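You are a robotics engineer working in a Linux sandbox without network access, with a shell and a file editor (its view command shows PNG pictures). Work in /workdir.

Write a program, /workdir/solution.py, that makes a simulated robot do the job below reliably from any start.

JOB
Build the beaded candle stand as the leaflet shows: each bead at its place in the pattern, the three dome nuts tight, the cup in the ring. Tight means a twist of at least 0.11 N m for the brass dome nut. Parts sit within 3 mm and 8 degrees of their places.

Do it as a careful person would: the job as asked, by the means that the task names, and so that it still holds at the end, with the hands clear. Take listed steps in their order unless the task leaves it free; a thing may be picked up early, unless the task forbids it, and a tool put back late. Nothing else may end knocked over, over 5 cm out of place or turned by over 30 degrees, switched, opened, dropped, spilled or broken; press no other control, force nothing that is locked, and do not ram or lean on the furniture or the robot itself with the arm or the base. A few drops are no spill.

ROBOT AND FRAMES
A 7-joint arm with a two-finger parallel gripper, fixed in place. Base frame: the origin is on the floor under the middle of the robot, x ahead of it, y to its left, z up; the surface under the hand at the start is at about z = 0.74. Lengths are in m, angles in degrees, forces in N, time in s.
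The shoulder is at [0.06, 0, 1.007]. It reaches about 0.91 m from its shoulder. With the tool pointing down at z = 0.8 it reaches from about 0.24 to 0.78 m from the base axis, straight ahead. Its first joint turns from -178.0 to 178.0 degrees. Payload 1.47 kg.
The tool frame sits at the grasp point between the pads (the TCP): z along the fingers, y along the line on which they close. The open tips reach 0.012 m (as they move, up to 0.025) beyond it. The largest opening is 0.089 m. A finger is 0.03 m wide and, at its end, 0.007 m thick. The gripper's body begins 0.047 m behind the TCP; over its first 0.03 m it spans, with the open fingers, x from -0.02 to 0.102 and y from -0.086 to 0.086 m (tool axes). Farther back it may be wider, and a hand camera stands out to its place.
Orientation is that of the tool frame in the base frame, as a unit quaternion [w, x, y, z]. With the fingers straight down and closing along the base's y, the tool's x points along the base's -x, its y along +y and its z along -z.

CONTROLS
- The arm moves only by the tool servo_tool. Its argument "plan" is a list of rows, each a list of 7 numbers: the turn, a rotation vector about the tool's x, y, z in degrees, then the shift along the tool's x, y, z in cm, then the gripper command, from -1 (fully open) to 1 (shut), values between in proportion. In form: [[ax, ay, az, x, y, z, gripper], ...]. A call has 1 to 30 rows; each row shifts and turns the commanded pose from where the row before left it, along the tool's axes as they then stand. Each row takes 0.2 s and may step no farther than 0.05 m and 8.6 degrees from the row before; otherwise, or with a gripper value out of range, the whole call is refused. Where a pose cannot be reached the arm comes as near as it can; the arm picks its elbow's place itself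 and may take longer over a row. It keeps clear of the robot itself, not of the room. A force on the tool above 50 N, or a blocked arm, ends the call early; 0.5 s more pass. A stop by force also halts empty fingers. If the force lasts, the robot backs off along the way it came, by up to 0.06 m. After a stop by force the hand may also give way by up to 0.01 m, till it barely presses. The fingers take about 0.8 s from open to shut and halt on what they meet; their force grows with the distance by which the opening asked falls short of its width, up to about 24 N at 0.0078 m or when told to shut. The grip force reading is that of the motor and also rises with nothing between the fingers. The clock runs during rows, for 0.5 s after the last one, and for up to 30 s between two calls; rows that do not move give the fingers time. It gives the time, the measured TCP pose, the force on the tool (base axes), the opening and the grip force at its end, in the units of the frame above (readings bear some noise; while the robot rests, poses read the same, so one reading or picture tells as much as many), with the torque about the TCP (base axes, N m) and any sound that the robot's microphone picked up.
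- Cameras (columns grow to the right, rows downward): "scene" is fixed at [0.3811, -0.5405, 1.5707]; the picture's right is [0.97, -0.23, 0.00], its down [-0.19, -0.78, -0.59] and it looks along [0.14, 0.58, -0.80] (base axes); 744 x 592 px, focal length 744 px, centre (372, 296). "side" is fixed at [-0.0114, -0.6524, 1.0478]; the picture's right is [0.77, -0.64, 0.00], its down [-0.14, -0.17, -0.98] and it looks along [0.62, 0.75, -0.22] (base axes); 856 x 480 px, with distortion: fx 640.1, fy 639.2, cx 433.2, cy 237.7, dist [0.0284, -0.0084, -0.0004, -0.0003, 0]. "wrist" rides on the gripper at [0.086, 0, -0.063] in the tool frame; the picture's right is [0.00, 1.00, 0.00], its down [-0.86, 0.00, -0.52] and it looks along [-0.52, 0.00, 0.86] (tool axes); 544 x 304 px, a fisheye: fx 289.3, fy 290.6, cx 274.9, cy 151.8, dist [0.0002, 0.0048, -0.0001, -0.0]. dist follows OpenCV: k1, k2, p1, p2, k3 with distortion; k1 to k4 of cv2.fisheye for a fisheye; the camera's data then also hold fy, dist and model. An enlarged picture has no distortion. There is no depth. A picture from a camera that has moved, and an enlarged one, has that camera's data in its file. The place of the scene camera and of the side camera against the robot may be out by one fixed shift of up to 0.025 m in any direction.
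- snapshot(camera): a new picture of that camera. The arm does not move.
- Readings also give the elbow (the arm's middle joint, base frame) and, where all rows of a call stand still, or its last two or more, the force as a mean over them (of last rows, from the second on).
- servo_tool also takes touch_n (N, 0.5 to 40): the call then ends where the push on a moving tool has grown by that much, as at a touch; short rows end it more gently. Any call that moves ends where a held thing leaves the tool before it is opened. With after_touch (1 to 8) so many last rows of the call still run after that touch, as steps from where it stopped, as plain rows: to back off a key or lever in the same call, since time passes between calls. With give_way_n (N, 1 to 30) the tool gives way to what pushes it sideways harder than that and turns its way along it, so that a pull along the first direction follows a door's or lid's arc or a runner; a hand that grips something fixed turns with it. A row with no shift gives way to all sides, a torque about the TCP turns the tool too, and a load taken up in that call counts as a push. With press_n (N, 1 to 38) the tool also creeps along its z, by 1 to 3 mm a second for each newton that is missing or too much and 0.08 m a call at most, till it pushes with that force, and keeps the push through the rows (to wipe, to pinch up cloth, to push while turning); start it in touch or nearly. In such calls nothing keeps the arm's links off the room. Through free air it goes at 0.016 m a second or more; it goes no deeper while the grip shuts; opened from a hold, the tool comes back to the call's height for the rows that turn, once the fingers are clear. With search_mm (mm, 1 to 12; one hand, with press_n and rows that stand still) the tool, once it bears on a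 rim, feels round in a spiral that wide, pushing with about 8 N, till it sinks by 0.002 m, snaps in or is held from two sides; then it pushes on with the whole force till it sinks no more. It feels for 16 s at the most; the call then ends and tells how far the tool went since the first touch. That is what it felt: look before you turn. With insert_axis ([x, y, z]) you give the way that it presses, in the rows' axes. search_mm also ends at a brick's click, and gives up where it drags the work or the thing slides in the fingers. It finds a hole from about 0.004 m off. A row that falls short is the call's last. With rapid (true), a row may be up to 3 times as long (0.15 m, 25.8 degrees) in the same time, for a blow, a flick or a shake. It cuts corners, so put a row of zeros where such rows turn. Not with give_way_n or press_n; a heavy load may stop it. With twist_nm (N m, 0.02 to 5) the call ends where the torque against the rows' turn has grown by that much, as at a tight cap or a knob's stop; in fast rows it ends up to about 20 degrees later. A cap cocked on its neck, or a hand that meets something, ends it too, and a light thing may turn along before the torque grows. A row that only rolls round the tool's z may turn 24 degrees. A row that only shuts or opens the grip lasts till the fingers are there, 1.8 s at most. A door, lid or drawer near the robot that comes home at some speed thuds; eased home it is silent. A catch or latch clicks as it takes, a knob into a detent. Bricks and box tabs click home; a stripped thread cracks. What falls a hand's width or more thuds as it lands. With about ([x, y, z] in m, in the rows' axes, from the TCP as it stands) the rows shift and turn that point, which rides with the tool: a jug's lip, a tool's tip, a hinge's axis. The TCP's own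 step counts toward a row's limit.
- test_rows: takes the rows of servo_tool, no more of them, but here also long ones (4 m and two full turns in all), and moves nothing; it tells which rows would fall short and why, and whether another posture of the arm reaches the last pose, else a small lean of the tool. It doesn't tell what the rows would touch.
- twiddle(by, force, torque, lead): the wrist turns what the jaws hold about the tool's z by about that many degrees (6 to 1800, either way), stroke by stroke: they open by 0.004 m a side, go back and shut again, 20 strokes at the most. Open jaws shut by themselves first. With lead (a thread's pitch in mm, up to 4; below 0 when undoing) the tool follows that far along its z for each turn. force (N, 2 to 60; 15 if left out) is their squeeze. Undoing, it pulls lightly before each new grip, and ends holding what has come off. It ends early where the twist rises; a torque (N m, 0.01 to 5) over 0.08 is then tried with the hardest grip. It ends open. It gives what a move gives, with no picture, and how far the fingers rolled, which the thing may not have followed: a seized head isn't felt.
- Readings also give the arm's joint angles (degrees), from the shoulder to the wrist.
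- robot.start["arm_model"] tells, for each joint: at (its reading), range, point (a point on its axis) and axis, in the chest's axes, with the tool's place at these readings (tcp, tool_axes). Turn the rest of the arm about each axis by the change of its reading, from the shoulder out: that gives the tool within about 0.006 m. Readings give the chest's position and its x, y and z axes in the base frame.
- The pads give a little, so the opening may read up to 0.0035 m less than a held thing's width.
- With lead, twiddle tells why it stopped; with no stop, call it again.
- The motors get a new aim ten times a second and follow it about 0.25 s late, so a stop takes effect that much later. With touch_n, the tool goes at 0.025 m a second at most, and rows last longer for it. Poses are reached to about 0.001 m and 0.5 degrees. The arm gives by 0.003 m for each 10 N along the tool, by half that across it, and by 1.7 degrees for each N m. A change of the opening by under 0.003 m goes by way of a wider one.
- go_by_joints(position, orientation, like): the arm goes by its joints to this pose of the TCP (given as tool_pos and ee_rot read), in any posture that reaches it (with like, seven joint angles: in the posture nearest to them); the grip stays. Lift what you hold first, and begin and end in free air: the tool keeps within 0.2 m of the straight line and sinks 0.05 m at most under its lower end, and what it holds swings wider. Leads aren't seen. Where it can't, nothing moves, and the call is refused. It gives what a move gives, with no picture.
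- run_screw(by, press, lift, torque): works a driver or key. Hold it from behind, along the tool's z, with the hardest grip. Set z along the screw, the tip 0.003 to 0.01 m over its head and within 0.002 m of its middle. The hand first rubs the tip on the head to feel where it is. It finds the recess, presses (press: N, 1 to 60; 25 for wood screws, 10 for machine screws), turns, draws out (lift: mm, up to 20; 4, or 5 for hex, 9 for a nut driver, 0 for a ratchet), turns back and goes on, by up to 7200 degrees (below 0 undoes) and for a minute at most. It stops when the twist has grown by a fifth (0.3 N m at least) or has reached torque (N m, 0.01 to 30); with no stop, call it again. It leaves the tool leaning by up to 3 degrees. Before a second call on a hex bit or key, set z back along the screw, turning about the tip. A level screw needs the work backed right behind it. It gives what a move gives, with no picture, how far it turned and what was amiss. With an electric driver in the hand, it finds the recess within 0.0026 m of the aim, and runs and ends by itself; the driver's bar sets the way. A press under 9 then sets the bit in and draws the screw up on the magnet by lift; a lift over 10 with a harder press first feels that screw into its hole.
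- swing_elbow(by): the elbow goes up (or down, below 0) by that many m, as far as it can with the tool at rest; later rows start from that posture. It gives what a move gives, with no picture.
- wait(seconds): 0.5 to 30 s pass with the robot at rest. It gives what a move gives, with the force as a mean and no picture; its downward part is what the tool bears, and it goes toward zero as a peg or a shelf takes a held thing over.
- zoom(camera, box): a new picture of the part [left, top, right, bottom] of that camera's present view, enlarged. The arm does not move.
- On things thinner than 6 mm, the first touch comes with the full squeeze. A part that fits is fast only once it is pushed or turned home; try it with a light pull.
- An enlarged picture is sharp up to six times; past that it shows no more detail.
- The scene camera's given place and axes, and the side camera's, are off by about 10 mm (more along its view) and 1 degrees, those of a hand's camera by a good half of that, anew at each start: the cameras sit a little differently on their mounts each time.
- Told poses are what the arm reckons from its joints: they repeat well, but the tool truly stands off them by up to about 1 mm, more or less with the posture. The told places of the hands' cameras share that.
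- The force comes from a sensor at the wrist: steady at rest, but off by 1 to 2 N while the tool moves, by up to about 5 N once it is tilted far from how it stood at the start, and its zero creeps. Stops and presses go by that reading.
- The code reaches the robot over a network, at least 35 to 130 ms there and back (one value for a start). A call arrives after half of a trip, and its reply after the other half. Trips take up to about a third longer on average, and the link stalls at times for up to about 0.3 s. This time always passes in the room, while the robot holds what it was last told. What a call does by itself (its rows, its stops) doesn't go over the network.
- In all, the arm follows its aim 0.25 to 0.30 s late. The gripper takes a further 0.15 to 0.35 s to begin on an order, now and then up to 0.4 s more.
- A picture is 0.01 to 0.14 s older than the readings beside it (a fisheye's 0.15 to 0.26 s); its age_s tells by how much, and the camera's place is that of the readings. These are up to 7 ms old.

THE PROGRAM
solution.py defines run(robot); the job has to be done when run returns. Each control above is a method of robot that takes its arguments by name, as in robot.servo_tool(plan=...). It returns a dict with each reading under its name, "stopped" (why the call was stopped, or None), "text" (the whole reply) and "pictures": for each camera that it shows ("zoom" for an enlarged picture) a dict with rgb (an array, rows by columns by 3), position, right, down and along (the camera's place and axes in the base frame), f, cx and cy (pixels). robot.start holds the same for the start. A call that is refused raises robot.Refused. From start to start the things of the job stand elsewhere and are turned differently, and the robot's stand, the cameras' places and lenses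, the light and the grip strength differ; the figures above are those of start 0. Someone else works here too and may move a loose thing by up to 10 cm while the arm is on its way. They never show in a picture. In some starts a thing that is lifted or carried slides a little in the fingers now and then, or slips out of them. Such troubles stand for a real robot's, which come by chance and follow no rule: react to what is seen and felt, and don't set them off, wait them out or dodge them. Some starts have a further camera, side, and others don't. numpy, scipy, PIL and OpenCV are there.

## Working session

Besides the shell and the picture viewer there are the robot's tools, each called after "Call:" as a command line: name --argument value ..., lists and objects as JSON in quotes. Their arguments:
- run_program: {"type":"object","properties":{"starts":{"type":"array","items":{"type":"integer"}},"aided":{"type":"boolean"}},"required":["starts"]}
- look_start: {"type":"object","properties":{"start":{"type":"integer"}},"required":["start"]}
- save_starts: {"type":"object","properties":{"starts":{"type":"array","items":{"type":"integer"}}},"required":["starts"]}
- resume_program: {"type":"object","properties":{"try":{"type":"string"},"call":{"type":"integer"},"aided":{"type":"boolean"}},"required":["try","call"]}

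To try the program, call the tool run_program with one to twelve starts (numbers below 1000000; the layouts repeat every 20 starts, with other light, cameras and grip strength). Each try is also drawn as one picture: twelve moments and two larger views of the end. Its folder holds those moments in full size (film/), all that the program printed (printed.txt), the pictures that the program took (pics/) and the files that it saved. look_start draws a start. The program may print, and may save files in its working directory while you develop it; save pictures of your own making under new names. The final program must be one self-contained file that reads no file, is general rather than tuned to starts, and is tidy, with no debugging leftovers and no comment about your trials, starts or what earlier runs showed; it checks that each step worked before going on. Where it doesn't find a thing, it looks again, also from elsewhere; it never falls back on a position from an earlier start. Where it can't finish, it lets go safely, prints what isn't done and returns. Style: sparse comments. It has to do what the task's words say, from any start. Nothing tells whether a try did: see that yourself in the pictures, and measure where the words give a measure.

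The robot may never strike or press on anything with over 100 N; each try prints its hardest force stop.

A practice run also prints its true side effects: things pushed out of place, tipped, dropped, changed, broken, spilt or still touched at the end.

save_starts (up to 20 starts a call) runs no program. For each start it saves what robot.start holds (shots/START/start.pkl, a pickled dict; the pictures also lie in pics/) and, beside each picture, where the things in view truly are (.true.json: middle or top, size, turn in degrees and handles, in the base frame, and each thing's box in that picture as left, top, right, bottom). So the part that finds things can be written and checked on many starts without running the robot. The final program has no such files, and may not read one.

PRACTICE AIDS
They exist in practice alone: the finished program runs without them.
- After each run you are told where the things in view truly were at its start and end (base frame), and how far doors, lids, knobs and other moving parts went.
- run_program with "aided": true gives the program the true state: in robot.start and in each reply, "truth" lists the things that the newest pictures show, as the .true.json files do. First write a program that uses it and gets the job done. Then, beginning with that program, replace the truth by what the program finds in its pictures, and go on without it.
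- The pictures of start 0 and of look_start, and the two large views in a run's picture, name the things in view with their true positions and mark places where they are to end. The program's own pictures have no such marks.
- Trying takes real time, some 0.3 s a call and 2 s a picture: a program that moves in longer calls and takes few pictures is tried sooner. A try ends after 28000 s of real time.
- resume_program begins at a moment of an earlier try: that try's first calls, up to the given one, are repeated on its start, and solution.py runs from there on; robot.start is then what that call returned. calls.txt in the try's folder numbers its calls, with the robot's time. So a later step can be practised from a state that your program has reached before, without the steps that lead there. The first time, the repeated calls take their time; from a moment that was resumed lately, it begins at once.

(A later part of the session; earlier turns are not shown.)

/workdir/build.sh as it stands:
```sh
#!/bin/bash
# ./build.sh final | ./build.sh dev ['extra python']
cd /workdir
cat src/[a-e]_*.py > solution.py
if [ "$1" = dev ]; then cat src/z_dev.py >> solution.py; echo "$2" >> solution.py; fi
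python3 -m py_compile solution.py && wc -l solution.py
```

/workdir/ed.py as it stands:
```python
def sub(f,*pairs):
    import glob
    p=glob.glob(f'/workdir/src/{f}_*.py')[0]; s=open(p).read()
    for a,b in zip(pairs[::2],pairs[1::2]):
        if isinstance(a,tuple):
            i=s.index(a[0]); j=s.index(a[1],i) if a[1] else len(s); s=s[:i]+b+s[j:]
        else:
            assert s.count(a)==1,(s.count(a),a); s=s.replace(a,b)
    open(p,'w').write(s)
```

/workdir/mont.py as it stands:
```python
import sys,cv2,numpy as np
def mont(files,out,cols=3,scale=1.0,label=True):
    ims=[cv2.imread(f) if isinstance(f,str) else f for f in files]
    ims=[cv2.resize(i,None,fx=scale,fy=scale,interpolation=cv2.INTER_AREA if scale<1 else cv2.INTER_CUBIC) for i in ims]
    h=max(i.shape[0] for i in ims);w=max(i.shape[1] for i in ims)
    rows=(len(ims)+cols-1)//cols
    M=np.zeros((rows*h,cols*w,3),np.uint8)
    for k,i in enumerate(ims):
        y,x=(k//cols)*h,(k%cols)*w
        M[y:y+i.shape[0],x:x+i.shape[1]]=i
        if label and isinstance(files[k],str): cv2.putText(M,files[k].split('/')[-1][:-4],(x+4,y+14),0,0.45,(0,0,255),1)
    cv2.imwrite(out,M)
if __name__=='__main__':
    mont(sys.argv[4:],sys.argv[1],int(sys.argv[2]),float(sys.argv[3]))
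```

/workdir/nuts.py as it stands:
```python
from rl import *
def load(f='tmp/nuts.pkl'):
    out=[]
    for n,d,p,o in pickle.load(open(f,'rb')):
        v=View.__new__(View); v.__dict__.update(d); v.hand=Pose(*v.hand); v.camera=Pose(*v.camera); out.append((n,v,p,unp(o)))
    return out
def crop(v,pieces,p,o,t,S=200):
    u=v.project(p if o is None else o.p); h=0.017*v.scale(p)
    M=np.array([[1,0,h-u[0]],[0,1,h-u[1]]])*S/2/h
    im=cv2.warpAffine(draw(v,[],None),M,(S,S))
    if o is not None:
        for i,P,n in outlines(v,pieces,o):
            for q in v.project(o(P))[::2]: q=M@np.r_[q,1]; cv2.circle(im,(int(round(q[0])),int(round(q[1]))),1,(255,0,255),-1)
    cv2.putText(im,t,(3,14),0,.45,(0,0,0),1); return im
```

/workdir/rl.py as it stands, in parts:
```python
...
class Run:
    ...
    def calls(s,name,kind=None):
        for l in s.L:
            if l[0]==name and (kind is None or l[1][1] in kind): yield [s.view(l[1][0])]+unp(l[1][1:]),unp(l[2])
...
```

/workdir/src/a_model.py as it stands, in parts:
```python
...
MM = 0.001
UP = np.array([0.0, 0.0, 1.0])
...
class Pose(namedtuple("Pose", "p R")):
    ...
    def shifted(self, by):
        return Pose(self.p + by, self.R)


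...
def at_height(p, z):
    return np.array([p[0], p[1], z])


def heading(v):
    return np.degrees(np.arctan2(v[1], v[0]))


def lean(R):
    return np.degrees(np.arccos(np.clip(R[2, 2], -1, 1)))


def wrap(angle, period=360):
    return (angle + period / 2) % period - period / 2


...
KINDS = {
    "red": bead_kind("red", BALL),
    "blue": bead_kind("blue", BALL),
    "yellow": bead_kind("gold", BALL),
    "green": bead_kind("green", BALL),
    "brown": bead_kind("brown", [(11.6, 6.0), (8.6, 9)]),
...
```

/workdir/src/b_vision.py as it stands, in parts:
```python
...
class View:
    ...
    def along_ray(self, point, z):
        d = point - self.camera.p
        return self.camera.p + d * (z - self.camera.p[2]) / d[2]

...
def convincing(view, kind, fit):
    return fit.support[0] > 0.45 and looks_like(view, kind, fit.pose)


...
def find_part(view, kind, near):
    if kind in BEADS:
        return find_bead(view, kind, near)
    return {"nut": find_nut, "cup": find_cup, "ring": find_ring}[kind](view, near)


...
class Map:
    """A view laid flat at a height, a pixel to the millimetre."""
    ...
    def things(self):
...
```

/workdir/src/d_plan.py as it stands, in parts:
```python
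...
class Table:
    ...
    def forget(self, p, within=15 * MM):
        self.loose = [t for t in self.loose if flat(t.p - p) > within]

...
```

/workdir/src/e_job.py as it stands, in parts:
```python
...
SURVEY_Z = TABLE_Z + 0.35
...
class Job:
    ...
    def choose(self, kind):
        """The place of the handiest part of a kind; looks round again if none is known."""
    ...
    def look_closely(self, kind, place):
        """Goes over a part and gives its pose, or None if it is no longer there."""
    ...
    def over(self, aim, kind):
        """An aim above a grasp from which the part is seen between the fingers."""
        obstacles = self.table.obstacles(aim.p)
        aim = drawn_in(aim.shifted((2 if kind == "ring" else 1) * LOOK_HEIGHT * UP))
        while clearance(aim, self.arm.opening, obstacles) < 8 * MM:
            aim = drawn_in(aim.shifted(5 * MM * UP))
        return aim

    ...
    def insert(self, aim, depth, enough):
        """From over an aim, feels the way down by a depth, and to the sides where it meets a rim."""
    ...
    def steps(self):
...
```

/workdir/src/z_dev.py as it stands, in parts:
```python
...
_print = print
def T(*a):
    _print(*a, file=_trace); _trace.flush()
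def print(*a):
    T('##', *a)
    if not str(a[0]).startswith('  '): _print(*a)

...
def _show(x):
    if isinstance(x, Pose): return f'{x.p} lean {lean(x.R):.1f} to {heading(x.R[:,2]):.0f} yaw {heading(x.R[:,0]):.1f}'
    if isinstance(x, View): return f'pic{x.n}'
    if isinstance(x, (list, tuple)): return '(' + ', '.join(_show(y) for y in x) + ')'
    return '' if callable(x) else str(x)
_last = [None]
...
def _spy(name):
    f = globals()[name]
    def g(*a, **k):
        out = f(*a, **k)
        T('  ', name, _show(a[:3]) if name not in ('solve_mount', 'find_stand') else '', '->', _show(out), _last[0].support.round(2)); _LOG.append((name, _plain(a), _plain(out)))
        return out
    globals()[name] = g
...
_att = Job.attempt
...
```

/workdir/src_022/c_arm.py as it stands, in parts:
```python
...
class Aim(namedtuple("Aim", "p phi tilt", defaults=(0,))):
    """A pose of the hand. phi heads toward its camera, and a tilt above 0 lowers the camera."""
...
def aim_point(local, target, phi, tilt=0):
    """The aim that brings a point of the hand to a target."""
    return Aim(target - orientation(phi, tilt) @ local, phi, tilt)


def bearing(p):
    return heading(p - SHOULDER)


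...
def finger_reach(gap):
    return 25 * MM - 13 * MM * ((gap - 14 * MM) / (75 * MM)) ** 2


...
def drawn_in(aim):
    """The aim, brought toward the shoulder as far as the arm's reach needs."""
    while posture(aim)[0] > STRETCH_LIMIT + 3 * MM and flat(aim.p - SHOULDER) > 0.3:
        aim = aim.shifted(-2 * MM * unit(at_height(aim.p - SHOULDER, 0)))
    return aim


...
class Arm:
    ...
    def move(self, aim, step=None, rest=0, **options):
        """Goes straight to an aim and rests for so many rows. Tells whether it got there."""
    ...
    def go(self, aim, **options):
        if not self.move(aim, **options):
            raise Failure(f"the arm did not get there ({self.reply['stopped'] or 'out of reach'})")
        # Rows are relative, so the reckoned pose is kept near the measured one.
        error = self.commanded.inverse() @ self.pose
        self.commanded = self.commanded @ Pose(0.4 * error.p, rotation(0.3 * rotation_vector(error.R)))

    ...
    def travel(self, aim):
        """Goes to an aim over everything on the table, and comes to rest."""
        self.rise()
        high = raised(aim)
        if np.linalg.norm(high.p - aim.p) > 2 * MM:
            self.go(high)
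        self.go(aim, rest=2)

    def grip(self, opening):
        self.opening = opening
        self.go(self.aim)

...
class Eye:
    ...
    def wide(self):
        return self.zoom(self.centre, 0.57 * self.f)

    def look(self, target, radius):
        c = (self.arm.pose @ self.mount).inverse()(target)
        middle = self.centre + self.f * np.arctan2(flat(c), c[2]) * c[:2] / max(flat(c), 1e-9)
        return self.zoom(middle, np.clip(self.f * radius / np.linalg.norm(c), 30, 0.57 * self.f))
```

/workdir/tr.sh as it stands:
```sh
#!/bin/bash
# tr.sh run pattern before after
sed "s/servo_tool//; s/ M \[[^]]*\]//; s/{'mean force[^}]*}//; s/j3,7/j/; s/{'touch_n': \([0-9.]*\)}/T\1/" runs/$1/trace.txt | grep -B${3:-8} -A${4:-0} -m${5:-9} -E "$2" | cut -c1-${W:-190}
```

Call:
resume_program --try "022_start41" --call 343

```text
start 41: the program ran to its end; ended at 927 s after 391 calls; force stops 0; side effects: none; picture: runs/026_start41/film.png
truly, at the start (base frame, m): brown wooden bead middle [0.74, 0.128, 0.757], turned -90.0 degrees; brown wooden bead middle [0.353, 0.068, 0.749], turned -43.0 degrees; brown wooden bead middle [0.632, 0.185, 0.757], turned -90.0 degrees; red round bead middle [0.578, 0.128, 0.757], turned -90.0 degrees; yellow round bead middle [0.449, 0.215, 0.749], turned 172.0 degrees; blue round bead middle [0.578, 0.242, 0.757], turned -90.0 degrees; blue round bead middle [0.685, 0.342, 0.749], turned 35.0 degrees; red round bead middle [0.74, 0.185, 0.757], turned -90.0 degrees; yellow round bead middle [0.409, 0.09, 0.749], turned 140.0 degrees; yellow round bead middle [0.552, 0.193, 0.757], turned 42.0 degrees; blue round bead middle [0.748, 0.234, 0.757], turned 26.0 degrees; red round bead middle [0.686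, 0.128, 0.757], turned -90.0 degrees; white faceted bead middle [0.632, 0.128, 0.757], turned -90.0 degrees; white faceted bead middle [0.686, 0.185, 0.757], turned -90.0 degrees; white faceted bead middle [0.632, 0.242, 0.757], turned -90.0 degrees; wooden top ring middle [0.692, -0.22, 0.762], turned -90.0 degrees
truly, at the end (base frame, m): brown wooden bead middle [0.659, -0.02, 0.768], turned 106.0 degrees; brown wooden bead middle [0.582, -0.065, 0.768], turned 54.0 degrees; brown wooden bead middle [0.581, 0.025, 0.768], turned -30.0 degrees; red round bead middle [0.659, -0.02, 0.786], turned -162.0 degrees; yellow round bead middle [0.582, -0.065, 0.804], turned 171.0 degrees; blue round bead middle [0.581, -0.065, 0.786], turned 4.0 degrees; blue round bead middle [0.581, 0.025, 0.822], turned -35.0 degrees; red round bead middle [0.582, -0.065, 0.822], turned 101.0 degrees; yellow round bead middle [0.581, 0.025, 0.786], turned -152.0 degrees; yellow round bead middle [0.659, -0.02, 0.822], turned 112.0 degrees; blue round bead middle [0.659, -0.019, 0.804], turned 28.0 degrees; red round bead middle [0.581, 0.025, 0.804], turned -90.0 degrees; white faceted bead middle [0.581, -0.065, 0.84], turned -24.0 degrees; white faceted bead middle [0.658, -0.019, 0.84], turned -35.0 degrees; white faceted bead middle [0.581, 0.025, 0.84], turned -60.0 degrees; wooden top ring middle [0.622, -0.065, 0.824], turned -122.0 degrees
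DROP ring 0.85
ring: forced slip
ring: no ring part is in sight
ring: no ring part is in sight
ring: no ring part is in sight
ring: no ring part is in sight
Not done: ring; dome nut on the front right rod; dome nut on the front left rod; dome nut on the back rod; cup
```

```bash
cd /workdir && grep "DROP\|part.*ring, \|##" runs/026_start41/trace.txt | cut -c1-190 | head -14; python3 mont.py tmp/m.png 1 1 $(ls runs/026_start41/film/* | sed -n '$p')
```

```text
   find_part (pic349, ring, [ 0.6925 -0.2183  0.762 ]) -> [ 0.6921 -0.2191  0.7626] lean 0.8 to -76 yaw 0.1 [0.91 0.9  0.92 0.93 0.93]
DROP ring 0.85 [ 0.62   -0.0494  0.9141]
## ring: forced slip
## ring: no ring part is in sight
   find_part (pic491, ring, [ 0.6847 -0.1235  0.754 ]) -> None [0.19 0.36 0.26 0.08 0.42]
## ring: no ring part is in sight
## ring: no ring part is in sight
   find_part (pic679, ring, [ 0.6847 -0.1235  0.754 ]) -> None [0.2  0.47 0.04 0.05 0.31]
## ring: no ring part is in sight
## Not done: ring; dome nut on the front right rod; dome nut on the front left rod; dome nut on the back rod; cup
```

View /workdir/tmp/m.png

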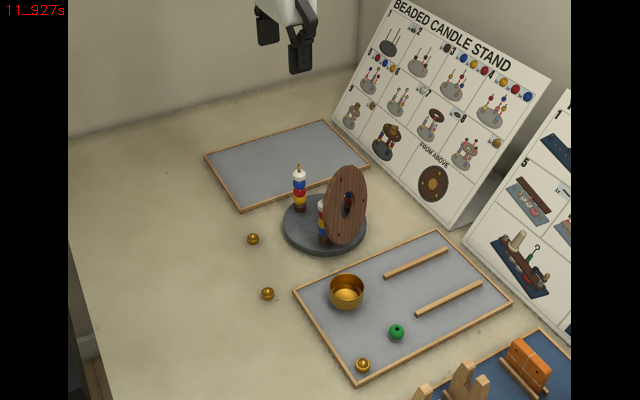

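```bash
cd /workdir; ./build.sh dev 'RESUME=("022_start41",17); DROPS={"ring":[0.95],"nut":[0.97],"cup":[0.93,0.8,0.6]}'
```

```text
1625 solution.py
```

Call:
resume_program --try "022_start41" --call 343

```text
start 41: the program ran to its end; ended at 1272 s after 227 calls; force stops 0; side effects: none; picture: runs/027_start41/film.png
truly, at the start (base frame, m): brown wooden bead middle [0.74, 0.128, 0.757], turned -90.0 degrees; brown wooden bead middle [0.353, 0.068, 0.749], turned -43.0 degrees; brown wooden bead middle [0.632, 0.185, 0.757], turned -90.0 degrees; red round bead middle [0.578, 0.128, 0.757], turned -90.0 degrees; yellow round bead middle [0.449, 0.215, 0.749], turned 172.0 degrees; blue round bead middle [0.578, 0.242, 0.757], turned -90.0 degrees; blue round bead middle [0.685, 0.342, 0.749], turned 35.0 degrees; red round bead middle [0.74, 0.185, 0.757], turned -90.0 degrees; yellow round bead middle [0.409, 0.09, 0.749], turned 140.0 degrees; yellow round bead middle [0.552, 0.193, 0.757], turned 42.0 degrees; blue round bead middle [0.748, 0.234, 0.757], turned 26.0 degrees; red round bead middle [0.686, 0.128, 0.757], turned -90.0 degrees; white faceted bead middle [0.632, 0.128, 0.757], turned -90.0 degrees; white faceted bead middle [0.686, 0.185, 0.757], turned -90.0 degrees; white faceted bead middle [0.632, 0.242, 0.757], turned -90.0 degrees; wooden top ring middle [0.692, -0.22, 0.762], turned -90.0 degrees
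truly, at the end (base frame, m): brown wooden bead middle [0.66, -0.019, 0.768], turned 105.0 degrees; brown wooden bead middle [0.581, -0.064, 0.768], turned 54.0 degrees; brown wooden bead middle [0.582, 0.026, 0.768], turned -31.0 degrees; red round bead middle [0.659, -0.02, 0.786], turned -163.0 degrees; yellow round bead middle [0.581, -0.064, 0.804], turned 170.0 degrees; blue round bead middle [0.581, -0.064, 0.786], turned 4.0 degrees; blue round bead middle [0.581, 0.026, 0.822], turned -35.0 degrees; red round bead middle [0.582, -0.064, 0.822], turned 100.0 degrees; yellow round bead middle [0.581, 0.026, 0.786], turned -152.0 degrees; yellow round bead middle [0.66, -0.019, 0.822], turned 111.0 degrees; blue round bead middle [0.659, -0.019, 0.804], turned 28.0 degrees; red round bead middle [0.582, 0.026, 0.804], turned -91.0 degrees; white faceted bead middle [0.581, -0.064, 0.84], turned -23.0 degrees; white faceted bead middle [0.66, -0.019, 0.84], turned -36.0 degrees; white faceted bead middle [0.582, 0.026, 0.84], turned -60.0 degrees; wooden top ring middle [0.608, -0.019, 0.853], turned -90.0 degrees
DROP ring 0.95
ring: forced slip
DROP nut 0.97
dome nut on the front right rod: forced slip
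DROP cup 0.93
cup: forced slip
DROP cup 0.8
cup: forced slip
The stand is built.
```

```bash
cd /workdir && grep "DROP\|part.*\(ring\|cup\), \|part.*nut, .*0.8[0-9]* *\])\|fitted.*\(cup\|nut\)\|##" runs/027_start41/trace.txt | sed 's/lean 0.0 to [-0-9]* yaw [-0-9.]*)/)/' | cut -c1-170 | head -50; python3 mont.py tmp/m.png 2 1 $(ls runs/027_start41/film/* | tail -2)
```

```text
   find_part (pic349, ring, [ 0.6925 -0.2183  0.762 ]) -> [ 0.6922 -0.219   0.763 ] lean 0.8 to -76 yaw 0.1 [0.9  0.9  0.93 0.92 0.93]
DROP ring 0.95 [ 0.6112 -0.0293  0.9137]
## ring: forced slip
   find_part (pic376, ring, [ 0.6068 -0.0283  0.871 ]) -> [ 0.6063 -0.0286  0.868 ] lean 0.6 to -79 yaw 0.2 [0.92 0.93 0.9  0.94 0.75]
   find_part (pic382, cup, [ 0.5518 -0.1884  0.765 ]) -> [ 0.5523 -0.1857  0.7605] lean 0.1 to 96 yaw 6.3 [0.61 0.   0.5 ]
   find_part (pic392, ring, [ 0.6055 -0.0273  0.871 ]) -> [ 0.6062 -0.0291  0.8682] lean 0.3 to -130 yaw 0.1 [0.89 0.87 0.82 0.97 0.83]
DROP nut 0.97 [ 0.5777 -0.066   0.9125]
## dome nut on the front right rod: forced slip
   find_fitted (pic430, nut, [ 0.5812 -0.0643  0.8685] ) -> [ 0.5811 -0.0663  0.8699] lean 0.2 to -55 yaw -21.2 [0.69 0.  ]
   find_fitted (pic439, nut, [ 0.5812 -0.0643  0.866 ] ) -> [ 0.5803 -0.0646  0.8673] lean 0.5 to -37 yaw 15.8 [0.8 0. ]
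   find_part (pic451, cup, [ 0.5519 -0.1894  0.765 ]) -> [ 0.5522 -0.1855  0.7612] lean 0.1 to 84 yaw 3.4 [0.61 0.   0.47]
   find_fitted (pic489, nut, [0.5801 0.026  0.866 ] ) -> [0.5806 0.0268 0.8677] lean 0.6 to 49 yaw 12.2 [0.79 0.  ]
   find_fitted (pic510, nut, [ 0.6585 -0.0186  0.866 ] ) -> [ 0.6594 -0.018   0.8679] lean 0.2 to 7 yaw -1.1 [0.8 0. ]
   find_part (pic517, cup, [ 0.5522 -0.183   0.765 ]) -> [ 0.5523 -0.1845  0.7645] lean 0.1 to -122 yaw 7.7 [0.55 0.   0.51]
DROP cup 0.93 [ 0.6043 -0.0296  0.9041]
## cup: forced slip
   find_fitted (pic528, cup, [ 0.6076 -0.0187  0.862 ] ) -> None [0.   0.07 0.  ]
   find_fitted (pic532, cup, [ 0.607  -0.0175  0.862 ] ) -> [ 0.6049 -0.029   0.8738] lean 0.7 to -74 yaw -3.9 [0.84 0.88 0.  ]
   find_fitted (pic534, cup, [ 0.607  -0.0175  0.862 ] ) -> None [0.04 0.16 0.  ]
   find_fitted (pic536, cup, [ 0.607  -0.0175  0.862 ] ) -> [ 0.6062 -0.0292  0.8737] lean 0.5 to -129 yaw 3.1 [0.84 0.85 0.  ]
   find_part (pic553, cup, [ 0.6071 -0.0346  0.874 ]) -> [ 0.6065 -0.0307  0.8792] lean 172.3 to -107 yaw 97.2 [0.58 0.   0.56]
   find_part (pic559, cup, [ 0.6058 -0.0331  0.874 ]) -> [ 0.6048 -0.0311  0.8737] lean 0.1 to 10 yaw 3.0 [0.52 0.   0.49]
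DROP cup 0.8 [ 0.6061 -0.0209  0.9088]
## cup: forced slip
   find_fitted (pic569, cup, [ 0.6072 -0.0176  0.862 ] ) -> [ 0.607  -0.0183  0.8616] lean 0.4 to 28 yaw -2.3 [0.79 0.69 0.  ]
## The stand is built.
```

View /workdir/tmp/m.png

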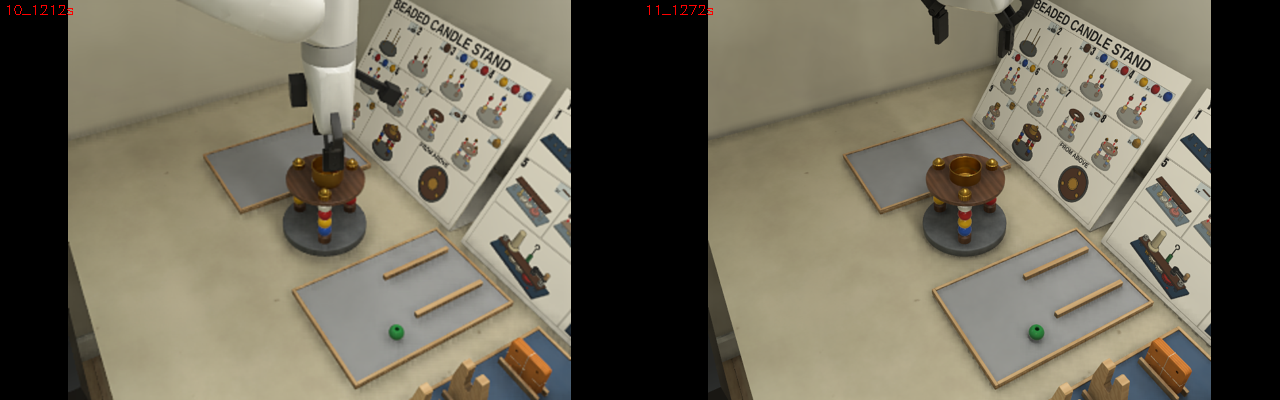

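```bash
cd /workdir && cat > tmp/x8.py <<'EOF'
RESUME=("022_start41",21)
STOP=21
def AFTER(s):
    global STOP
    a=s.arm; kind='cup'
    def views(p,tag):
        T('VIEWS',tag); o=None
        for phi in range(135,-136,-54):
            a.opening=.089; a.travel(drawn_in(aim_point([-.08,0,0],at_height(p,SURVEY_Z),phi+round(bearing(p))))); v=s.eye.wide()
            th=[t for t in Map(v).things() if t.kind=='cup']; T('things',th)
            if th: p=v.along_ray(th[0].p,.757)
            v=s.eye.look(p,.08); o=find_part(v,kind,p) or o
        for phi in range(-135,136,45):
            aim=Aim(p+25*MM*UP,phi+round(bearing(p)))
            a.opening=.062; a.travel(s.over(aim,kind)); v=s.eye.look(p,KINDS[kind].radius+.04); o=find_part(v,kind,p) or o
        return o
    place=s.choose(kind); part=s.look_closely(kind,place)
    def tip(p,phi,d,z):
        aim=aim_point([0,0,finger_reach(.054)-d],p,phi,25); a.opening=.064
        a.travel(aim.shifted(.06*UP)); a.move(aim,touch_n=4); a.grip(0); s.table.forget(p)
        aim=aim_point([0,0,finger_reach(.054)-d],np.array([.44,.12,z]),90,-52)
        a.travel(aim.shifted(.03*UP)); a.move(aim,step=.003,touch_n=3); a.grip(.07); a.go(a.aim.shifted(.04*UP),step=.01)
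    tip(part.p,90,0,.768)
    o=views(np.array([.44,.12,.757]),'side'); _print(_show(o))
    ph=heading(o.R[:,2])+180; ph=bearing(o.p)+wrap(ph-bearing(o.p))
    tip(at_height(o.p,.767),ph,.006,.762)
    o=views(np.array([.44,.12,.757]),'down'); _print(_show(o))
    STOP=99; s.table.loose=[]; T('VIEWS','job'); _att(s,*list(s.steps())[21])
EOF
./build.sh dev "$(cat tmp/x8.py)"
```

```text
1652 solution.py
```

Call:
resume_program --try "022_start41" --call 440

```text
start 41: the program ran to its end; ended at 1331 s after 155 calls; force stops 0; side effects: none; picture: runs/028_start41/film.png
truly, at the start (base frame, m): brown wooden bead middle [0.74, 0.128, 0.757], turned -90.0 degrees; brown wooden bead middle [0.353, 0.068, 0.749], turned -43.0 degrees; brown wooden bead middle [0.632, 0.185, 0.757], turned -90.0 degrees; red round bead middle [0.578, 0.128, 0.757], turned -90.0 degrees; yellow round bead middle [0.449, 0.215, 0.749], turned 172.0 degrees; blue round bead middle [0.578, 0.242, 0.757], turned -90.0 degrees; blue round bead middle [0.685, 0.342, 0.749], turned 35.0 degrees; red round bead middle [0.74, 0.185, 0.757], turned -90.0 degrees; yellow round bead middle [0.409, 0.09, 0.749], turned 140.0 degrees; yellow round bead middle [0.552, 0.193, 0.757], turned 42.0 degrees; blue round bead middle [0.748, 0.234, 0.757], turned 26.0 degrees; red round bead middle [0.686, 0.128, 0.757], turned -90.0 degrees; white faceted bead middle [0.632, 0.128, 0.757], turned -90.0 degrees; white faceted bead middle [0.686, 0.185, 0.757], turned -90.0 degrees; white faceted bead middle [0.632, 0.242, 0.757], turned -90.0 degrees; wooden top ring middle [0.692, -0.22, 0.762], turned -90.0 degrees
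truly, at the end (base frame, m): brown wooden bead middle [0.66, -0.019, 0.768], turned 106.0 degrees; brown wooden bead middle [0.582, -0.065, 0.768], turned 55.0 degrees; brown wooden bead middle [0.581, 0.025, 0.768], turned -30.0 degrees; red round bead middle [0.659, -0.02, 0.786], turned -162.0 degrees; yellow round bead middle [0.582, -0.065, 0.804], turned 172.0 degrees; blue round bead middle [0.582, -0.065, 0.786], turned 5.0 degrees; blue round bead middle [0.581, 0.025, 0.822], turned -34.0 degrees; red round bead middle [0.582, -0.065, 0.822], turned 102.0 degrees; yellow round bead middle [0.581, 0.025, 0.786], turned -151.0 degrees; yellow round bead middle [0.66, -0.019, 0.822], turned 112.0 degrees; blue round bead middle [0.659, -0.019, 0.804], turned 28.0 degrees; red round bead middle [0.581, 0.025, 0.804], turned -90.0 degrees; white faceted bead middle [0.582, -0.065, 0.84], turned -21.0 degrees; white faceted bead middle [0.66, -0.019, 0.84], turned -35.0 degrees; white faceted bead middle [0.581, 0.025, 0.84], turned -59.0 degrees; wooden top ring middle [0.608, -0.02, 0.853], turned -89.0 degrees
The stand is built.
[ 0.5531 -0.1847  0.7657] lean 0.1 to -84 yaw -0.4
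[ 0.5526 -0.1841  0.7654] lean 0.1 to -121 yaw 1.9
```

```bash
cd /workdir && W=150 ./tr.sh 028_start41 "VIEWS side" 14 0; grep "VIEWS\|things\|cup, " runs/028_start41/trace.txt | cut -c1-170 | head -24; python3 mont.py tmp/m.png 3 .7 $(ls runs/028_start41/film/* | sed -n '2p;3p;7p')
```

```text
443  7  t 1096.1 [0.5524, -0.1828, 0.9306] phi 30.0 tilt 0.2 F [-0.4, 1.1, 0.2] gap 0.0624 0.1 j -0.6 -50.4  
444  5  t 1098.5 [0.5519, -0.183, 0.8464] phi 30.0 tilt 0.3 F [-0.4, 1.1, -0.1] gap 0.0624 0.0 j -0.7 -50.3  
   find_part (pic445, cup, [ 0.5522 -0.1829  0.765 ]) -> [ 0.5511 -0.1836  0.7647] lean 0.2 to -29 yaw 4.9 [0.51 0.   0.68]
446  3  t 1101.5 [0.5525, -0.1834, 0.9303] phi 30.0 tilt 0.1 F [-0.1, 1.4, -0.2] gap 0.0648 0.3 j -0.8 -50.4  
447  9  t 1103.9 [0.5513, -0.174, 0.9303] phi 90.3 tilt 25.0 F [-0.2, 1.4, -0.2] gap 0.0644 0.1 j 3.2 -82.8  
448  5  t 1105.5 [0.551, -0.1746, 0.8445] phi 90.1 tilt 25.0 F [-0.3, 1.1, -0.5] gap 0.0644 0.1 j 1.5 -74.9  
449  2 T4 t 1106.7 [0.5508, -0.1747, 0.8375] phi 90.3 tilt 24.8 F [-0.4, 1.4, -0.3] gap 0.0644 0.1 j 1.4 -74.4 stopped in row 1: the force on the tool
450  1  t 1108.2 [0.5507, -0.1752, 0.8376] phi 90.2 tilt 24.9 F [-0.2, 1.3, -0.4] gap 0.0 21.8 j 1.4 -74.4  
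451  4  t 1109.6 [0.5505, -0.174, 0.9303] phi 90.3 tilt 24.8 F [-0.3, 1.2, -0.7] gap 0.0 22.1 j 3.0 -82.9  
452  12  t 1112.6 [0.4421, 0.1045, 0.93] phi 89.6 tilt -51.6 F [-0.2, 1.1, 0.1] gap 0.0 22.3 j 2.7 -131.1  
453  7  t 1114.8 [0.4413, 0.1034, 0.8107] phi 89.9 tilt -52.3 F [-0.5, 1.2, 0.2] gap 0.0 22.2 j 3.5 -148.1  
454  11 T3 t 1117.6 [0.4405, 0.1033, 0.7812] phi 89.8 tilt -52.2 F [-0.6, 1.1, 0.2] gap 0.0 22.3 j 3.9 -152.2  
455  1  t 1119.2 [0.4405, 0.1031, 0.7812] phi 89.6 tilt -51.8 F [-0.6, 1.1, 0.2] gap 0.0692 0.1 j 3.8 -151.8  
456  5  t 1120.8 [0.4401, 0.1037, 0.8203] phi 89.6 tilt -51.8 F [-0.8, 1.2, 0.0] gap 0.0692 0.1 j 3.5 -146.3  
VIEWS side
   find_part (pic445, cup, [ 0.5522 -0.1829  0.765 ]) -> [ 0.5511 -0.1836  0.7647] lean 0.2 to -29 yaw 4.9 [0.51 0.   0.68]
VIEWS side
things []
   find_part (pic460, cup, [0.44  0.12  0.757]) -> None [0.03 0.   0.16]
things []
   find_part (pic463, cup, [0.44  0.12  0.757]) -> None [0.   0.   0.14]
things [Thing(kind='cup', p=array([ 0.573, -0.184,  0.752]))]
   find_part (pic466, cup, [ 0.5728 -0.1787  0.757 ]) -> [ 0.5528 -0.1882  0.7604] lean 0.2 to 158 yaw 12.0 [0.24 0.   0.56]
things [Thing(kind='cup', p=array([ 0.543, -0.175,  0.752]))]
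   find_part (pic469, cup, [ 0.5448 -0.1765  0.757 ]) -> [ 0.5503 -0.1816  0.7615] lean 0.4 to -34 yaw 4.2 [0.38 0.   0.68]
things [Thing(kind='cup', p=array([ 0.554, -0.171,  0.752]))]
   find_part (pic472, cup, [ 0.5535 -0.1731  0.757 ]) -> [ 0.5557 -0.1717  0.7572] lean 155.0 to 107 yaw -57.4 [0.41 0.   0.58]
things [Thing(kind='cup', p=array([ 0.562, -0.177,  0.752]))]
   find_part (pic475, cup, [ 0.56   -0.1778  0.757 ]) -> [ 0.5624 -0.1764  0.7566] lean 157.0 to -12 yaw 157.9 [0.65 0.   0.58]
   find_part (pic478, cup, [ 0.56   -0.1778  0.757 ]) -> [ 0.553  -0.1831  0.7649] lean 0.7 to -135 yaw -4.3 [0.3  0.   0.53]
   find_part (pic482, cup, [ 0.56   -0.1778  0.757 ]) -> [ 0.5521 -0.1824  0.765 ] lean 0.7 to -103 yaw 1.6 [0.43 0.   0.64]
   find_part (pic486, cup, [ 0.56   -0.1778  0.757 ]) -> [ 0.5517 -0.1823  0.765 ] lean 0.7 to -82 yaw -0.3 [0.47 0.   0.64]
   find_part (pic490, cup, [ 0.56   -0.1778  0.757 ]) -> [ 0.551  -0.1828  0.7651] lean 0.6 to -21 yaw -4.0 [0.53 0.   0.59]
   find_part (pic494, cup, [ 0.56   -0.1778  0.757 ]) -> [ 0.5511 -0.1835  0.7653] lean 0.4 to 1 yaw -0.9 [0.46 0.   0.6 ]
   find_part (pic498, cup, [ 0.56   -0.1778  0.757 ]) -> [ 0.5516 -0.184   0.7648] lean 0.1 to -108 yaw -6.4 [0.47 0.   0.55]
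   find_part (pic502, cup, [ 0.56   -0.1778  0.757 ]) -> [ 0.5531 -0.1847  0.7657] lean 0.1 to -84 yaw -0.4 [0.42 0.   0.51]
VIEWS down
things []
   find_part (pic517, cup, [0.44  0.12  0.757]) -> None [0.03 0.   0.18]
```

View /workdir/tmp/m.png

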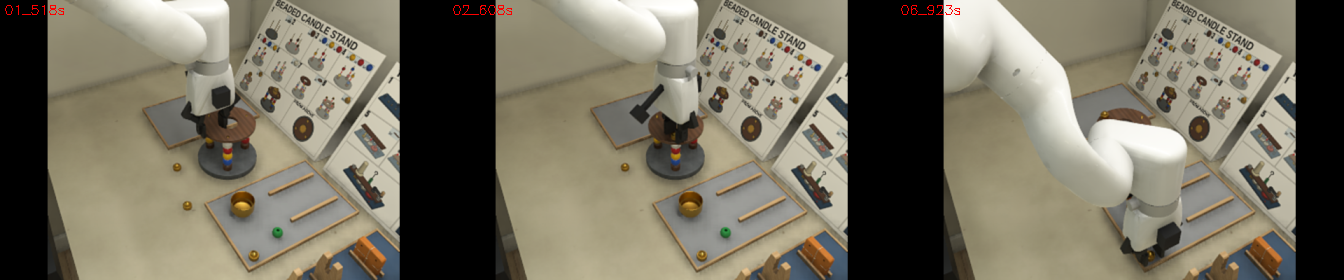

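```bash
cd /workdir && sed -i 's/tip(part.p,90,0,.768)/tip(part.p,-150,0,.768)/' tmp/x8.py && python3 - <<'EOF'
import sys; sys.path.insert(0,'/workdir')
from ed import sub
sub('z',"def _spy(name):","_cv = convincing\ndef convincing(view, kind, fit):\n    _last[0] = fit; return _cv(view, kind, fit)\ndef _spy(name):")
EOF
./build.sh dev "$(cat tmp/x8.py)"
```

```text
1655 solution.py
```

Call:
resume_program --try "022_start41" --call 440

```text
start 41: the program ran to its end; ended at 1402 s after 192 calls; force stops 0; side effects: none; picture: runs/029_start41/film.png
truly, at the start (base frame, m): brown wooden bead middle [0.74, 0.128, 0.757], turned -90.0 degrees; brown wooden bead middle [0.353, 0.068, 0.749], turned -43.0 degrees; brown wooden bead middle [0.632, 0.185, 0.757], turned -90.0 degrees; red round bead middle [0.578, 0.128, 0.757], turned -90.0 degrees; yellow round bead middle [0.449, 0.215, 0.749], turned 172.0 degrees; blue round bead middle [0.578, 0.242, 0.757], turned -90.0 degrees; blue round bead middle [0.685, 0.342, 0.749], turned 35.0 degrees; red round bead middle [0.74, 0.185, 0.757], turned -90.0 degrees; yellow round bead middle [0.409, 0.09, 0.749], turned 140.0 degrees; yellow round bead middle [0.552, 0.193, 0.757], turned 42.0 degrees; blue round bead middle [0.748, 0.234, 0.757], turned 26.0 degrees; red round bead middle [0.686, 0.128, 0.757], turned -90.0 degrees; white faceted bead middle [0.632, 0.128, 0.757], turned -90.0 degrees; white faceted bead middle [0.686, 0.185, 0.757], turned -90.0 degrees; white faceted bead middle [0.632, 0.242, 0.757], turned -90.0 degrees; wooden top ring middle [0.692, -0.22, 0.762], turned -90.0 degrees
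truly, at the end (base frame, m): brown wooden bead middle [0.66, -0.019, 0.768], turned 106.0 degrees; brown wooden bead middle [0.582, -0.065, 0.768], turned 55.0 degrees; brown wooden bead middle [0.581, 0.025, 0.768], turned -30.0 degrees; red round bead middle [0.659, -0.02, 0.786], turned -162.0 degrees; yellow round bead middle [0.582, -0.065, 0.804], turned 172.0 degrees; blue round bead middle [0.582, -0.065, 0.786], turned 5.0 degrees; blue round bead middle [0.581, 0.025, 0.822], turned -34.0 degrees; red round bead middle [0.582, -0.065, 0.822], turned 102.0 degrees; yellow round bead middle [0.581, 0.025, 0.786], turned -151.0 degrees; yellow round bead middle [0.66, -0.019, 0.822], turned 112.0 degrees; blue round bead middle [0.659, -0.019, 0.804], turned 28.0 degrees; red round bead middle [0.581, 0.025, 0.804], turned -90.0 degrees; white faceted bead middle [0.582, -0.065, 0.84], turned -21.0 degrees; white faceted bead middle [0.581, 0.025, 0.84], turned -59.0 degrees; wooden top ring middle [0.608, -0.02, 0.853], turned -89.0 degrees; brass candle cup middle [0.607, -0.019, 0.862], turned 75.0 degrees
The stand is built.
[0.4415 0.123  0.7676] lean 68.9 to -87 yaw -115.0
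[0.4445 0.1027 0.7566] lean 176.9 to -98 yaw 46.7
cup: the arm did not get there (out of reach)
```

```bash
cd /workdir && W=140 ./tr.sh 029_start41 "VIEWS job" 0 70 | grep -v "fitted\|stand\|nut\|green\|white\|yellow" | tail -42; cat > t54.py <<'EOF'
from nuts import *
out=[]
for d in sorted(glob.glob('runs/01[48]_*')+glob.glob('runs/02[2789]_*')):
    name=d.split('/')[-1]; r=Run(name)
    for a,o in r.calls('find_part',('cup',)):
        if o is None: continue
        v=a[0]; d=dict(v.__dict__); d['hand']=tuple(v.hand); d['camera']=tuple(v.camera); d['raw']=None
        out.append((name[:3]+'/'+name[-2:],d,a[2],('Pose',o.p,o.R)))
pickle.dump(out,open('tmp/cups.pkl','wb')); print(len(out))
EOF
python3 t54.py; sed -i 's/def crop(v,pieces,p,o,t,S=200):/def crop(v,pieces,p,o,t,S=200,r=.017):/; s/h=0.017\*/h=r*/' nuts.py; cat > t55.py <<'EOF'
from nuts import *
D=[d for d in load('tmp/cups.pkl') if d[0][:3]=='029' or lean(d[3].R)>10]
mont.mont([crop(v,KINDS['cup'].pieces,p,o,f'{n[:3]} {v.n} {lean(o.R):.0f} {heading(o.R[:,2]):.0f}',170,.042) for n,v,p,o in D],'tmp/m.png',8,1)
EOF
python3 t55.py
```

```text
584  10  t 1320.2 [0.4529, 0.1082, 0.93] phi 27.0 tilt 25.0 F [-0.1, 1.0, -0.5] gap 0.0628 0.1 j 5.7 -7.3  
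585  5  t 1321.8 [0.4532, 0.1085, 0.8359] phi 27.1 tilt 25.0 F [-0.6, 1.0, -0.6] gap 0.0628 0.1 j 5.5 -6.0  
586  3 T4.0 t 1324.7 [0.4525, 0.108, 0.7809] phi 27.1 tilt 25.0 F [-0.4, 0.9, -0.4] gap 0.0628 0.1 j 5.2 -5.0  
587  1  t 1326.7 [0.4557, 0.1093, 0.7862] phi 27.2 tilt 24.5 F [0.7, 1.7, 9.0] gap 0.0448 27.2 j 5.3 -5.4  
## cup: the arm did not get there (out of reach)
588  6 T6.0 t 1333.0 [0.4534, 0.1088, 0.9245] phi 27.2 tilt 25.0 F [-0.5, 1.2, -1.5] gap 0.0448 27.4 j 6.0 -7.2  
589  13  t 1336.2 [0.4346, -0.0201, 0.9262] phi 79.8 tilt -51.5 F [-0.9, 1.0, -1.0] gap 0.0448 27.1 j -48.3 -133.4  
590  7  t 1338.2 [0.4342, -0.0202, 0.8069] phi 79.8 tilt -51.6 F [-0.7, 0.8, -0.9] gap 0.0448 27.1 j -46.0 -155.7  
591  9 T4.0 t 1340.5 [0.4358, -0.0206, 0.7912] phi 79.8 tilt -51.8 F [-0.8, 1.1, 0.0] gap 0.0448 27.3 j -44.2 -158.0 stopped in row 9: the f
592  1  t 1341.9 [0.4357, -0.0206, 0.7912] phi 79.2 tilt -51.8 F [-0.8, 0.9, -0.1] gap 0.0544 0.0 j -44.2 -157.9  
593  4  t 1343.2 [0.4354, -0.0202, 0.8212] phi 79.2 tilt -51.8 F [-0.5, 1.0, -0.4] gap 0.0544 0.0 j -46.2 -153.2  
594  5  t 1344.8 [0.4349, -0.0206, 0.9907] phi 80.1 tilt -51.6 F [-0.7, 0.6, -0.4] gap 0.0544 0.1 j -45.4 -122.5  
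595 go_by_joints 0 {'position': [0.55, 0.0, 0.99], 'orientation': [0.0, 1.0, 0.0, 0.0], 'like': [0, -10, 0, 105, 0, 85, 0]} t 1348.0 [0.55, 
596  5  t 1349.6 [0.6275, -0.0178, 0.93] phi 0.0 tilt -0.0 F [-0.6, 0.9, -0.5] gap 0.0544 0.1 j -15.8 -6.1  
598  14  t 1353.1 [0.6072, -0.0384, 0.9502] phi -89.8 tilt 0.2 F [-0.5, 1.1, -0.5] gap 0.0544 0.1 j -27.7 79.6  
600  6  t 1355.3 [0.6171, -0.0359, 0.9301] phi -60.3 tilt 0.3 F [-0.4, 1.0, -0.5] gap 0.0544 0.1 j -23.0 50.6  
602  19  t 1359.8 [0.6172, -0.0008, 0.9298] phi 60.1 tilt -0.2 F [-0.5, 1.1, -0.5] gap 0.0544 0.0 j -5.2 -61.5  
604  27  t 1365.9 [0.5968, -0.0359, 0.9303] phi -120.1 tilt -0.1 F [-0.6, 1.1, -0.6] gap 0.0544 0.1 j -29.8 110.0  
606  7  t 1368.0 [0.6075, -0.0385, 0.9501] phi -90.0 tilt -0.0 F [-0.4, 1.0, -0.5] gap 0.0544 0.1 j -25.8 80.5  
608  3  t 1369.4 [0.6071, -0.0385, 0.9586] phi -90.1 tilt 0.0 F [-0.4, 1.1, -0.5] gap 0.0544 0.0 j -25.8 80.7  
610  5  t 1371.3 [0.4386, -0.0008, 0.9304] phi -90.0 tilt 0.1 F [-0.4, 1.3, -0.3] gap 0.0624 0.1 j -24.6 96.5  
611  4  t 1372.7 [0.4385, -0.0016, 0.8562] phi -90.0 tilt 0.2 F [-0.4, 1.2, -0.4] gap 0.0624 0.1 j -25.9 93.7  
   find_part (pic612, cup, [0.4393 0.0106 0.757 ]) -> None [0.22 0.5  0.  ]
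   find_part (pic612, cup, [ 0.4225 -0.0452  0.757 ]) -> [ 0.4241 -0.0492  0.756 ] lean 0.1 to 59 yaw 2.7 [0.9  0.77 0.  ]
613  2  t 1375.4 [0.4387, -0.0015, 0.9302] phi -90.0 tilt 0.1 F [-0.4, 1.3, -0.5] gap 0.0624 0.0 j -23.3 96.0  
614  2  t 1376.6 [0.4247, -0.0498, 0.9302] phi -90.0 tilt -0.1 F [-0.6, 0.8, -0.6] gap 0.0624 0.0 j -28.6 91.4  
615  5  t 1378.2 [0.424, -0.0496, 0.838] phi -90.0 tilt -0.2 F [-0.4, 1.0, -0.3] gap 0.0624 0.1 j -31.0 87.5  
   find_part (pic616, cup, [ 0.4242 -0.0495  0.757 ]) -> [ 0.4248 -0.0487  0.7571] lean 0.7 to -87 yaw 5.0 [0.85 0.86 0.  ]
617  2  t 1380.3 [0.4246, -0.0486, 0.8378] phi -90.0 tilt -0.2 F [-0.6, 0.9, -0.4] gap 0.0624 0.0 j -30.9 87.6  
618  3 T4.0 t 1383.3 [0.4248, -0.0487, 0.7826] phi -90.0 tilt 0.2 F [-0.5, 1.0, -0.3] gap 0.0624 0.0 j -30.8 79.6  
619  1  t 1385.0 [0.4247, -0.0487, 0.7826] phi -90.0 tilt 0.2 F [-0.5, 0.9, -0.3] gap 0.052 28.2 j -30.8 79.6  
620  3  t 1386.2 [0.4243, -0.0489, 0.8375] phi -90.0 tilt 0.2 F [-0.6, 0.9, -1.2] gap 0.052 27.9 j -30.5 86.8  
621  4  t 1387.6 [0.4248, -0.0481, 0.9301] phi -90.0 tilt -0.3 F [-0.4, 0.8, -1.4] gap 0.052 27.8 j -28.7 91.9  
622  11  t 1390.4 [0.6074, -0.0185, 0.9287] phi -29.8 tilt -0.0 F [-0.6, 0.7, -1.2] gap 0.052 28.0 j -28.5 21.2  
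   find_held (pic623, cup, [0.0002 0.     0.0253] lean 179.5 to 6 yaw -95.0) -> [ 0.     -0.      0.0253] lean 179.7 to -21 yaw -95.3 [0.7  
624  8  t 1392.7 [0.6082, -0.0185, 0.9035] phi -29.9 tilt -0.0 F [-0.5, 0.8, -1.0] gap 0.052 27.7 j -27.9 20.5  
625  8 T4.0 t 1394.2 [0.6084, -0.0186, 0.8975] phi -29.9 tilt -0.0 F [-1.3, 0.9, -0.6] gap 0.052 27.8 j -27.7 20.3 stopped in row 5: the for
626  6 T6.0 t 1395.7 [0.6083, -0.0191, 0.8966] phi -29.9 tilt -0.0 F [-0.4, 1.0, -1.3] gap 0.0516 25.9 j -27.6 20.3 stopped in row 4: the fo
627  4  t 1397.0 [0.6072, -0.0181, 0.8999] phi -29.4 tilt 0.0 F [-0.5, 1.0, -1.2] gap 0.0516 25.8 j -27.5 19.6  
628  6 T4.0 t 1398.8 [0.6073, -0.0185, 0.8876] phi -29.4 tilt 0.0 F [0.1, 0.6, 0.7] gap 0.0516 25.5 j -27.1 19.2  
629  1  t 1400.0 [0.6073, -0.0184, 0.8866] phi -29.4 tilt 0.0 F [-0.6, 0.9, -0.4] gap 0.0616 0.0 j -27.1 19.2  
630  2  t 1401.0 [0.6067, -0.0182, 0.9304] phi -29.4 tilt 0.0 F [-0.5, 0.9, -0.7] gap 0.0616 0.0 j -27.7 20.7  
166
```

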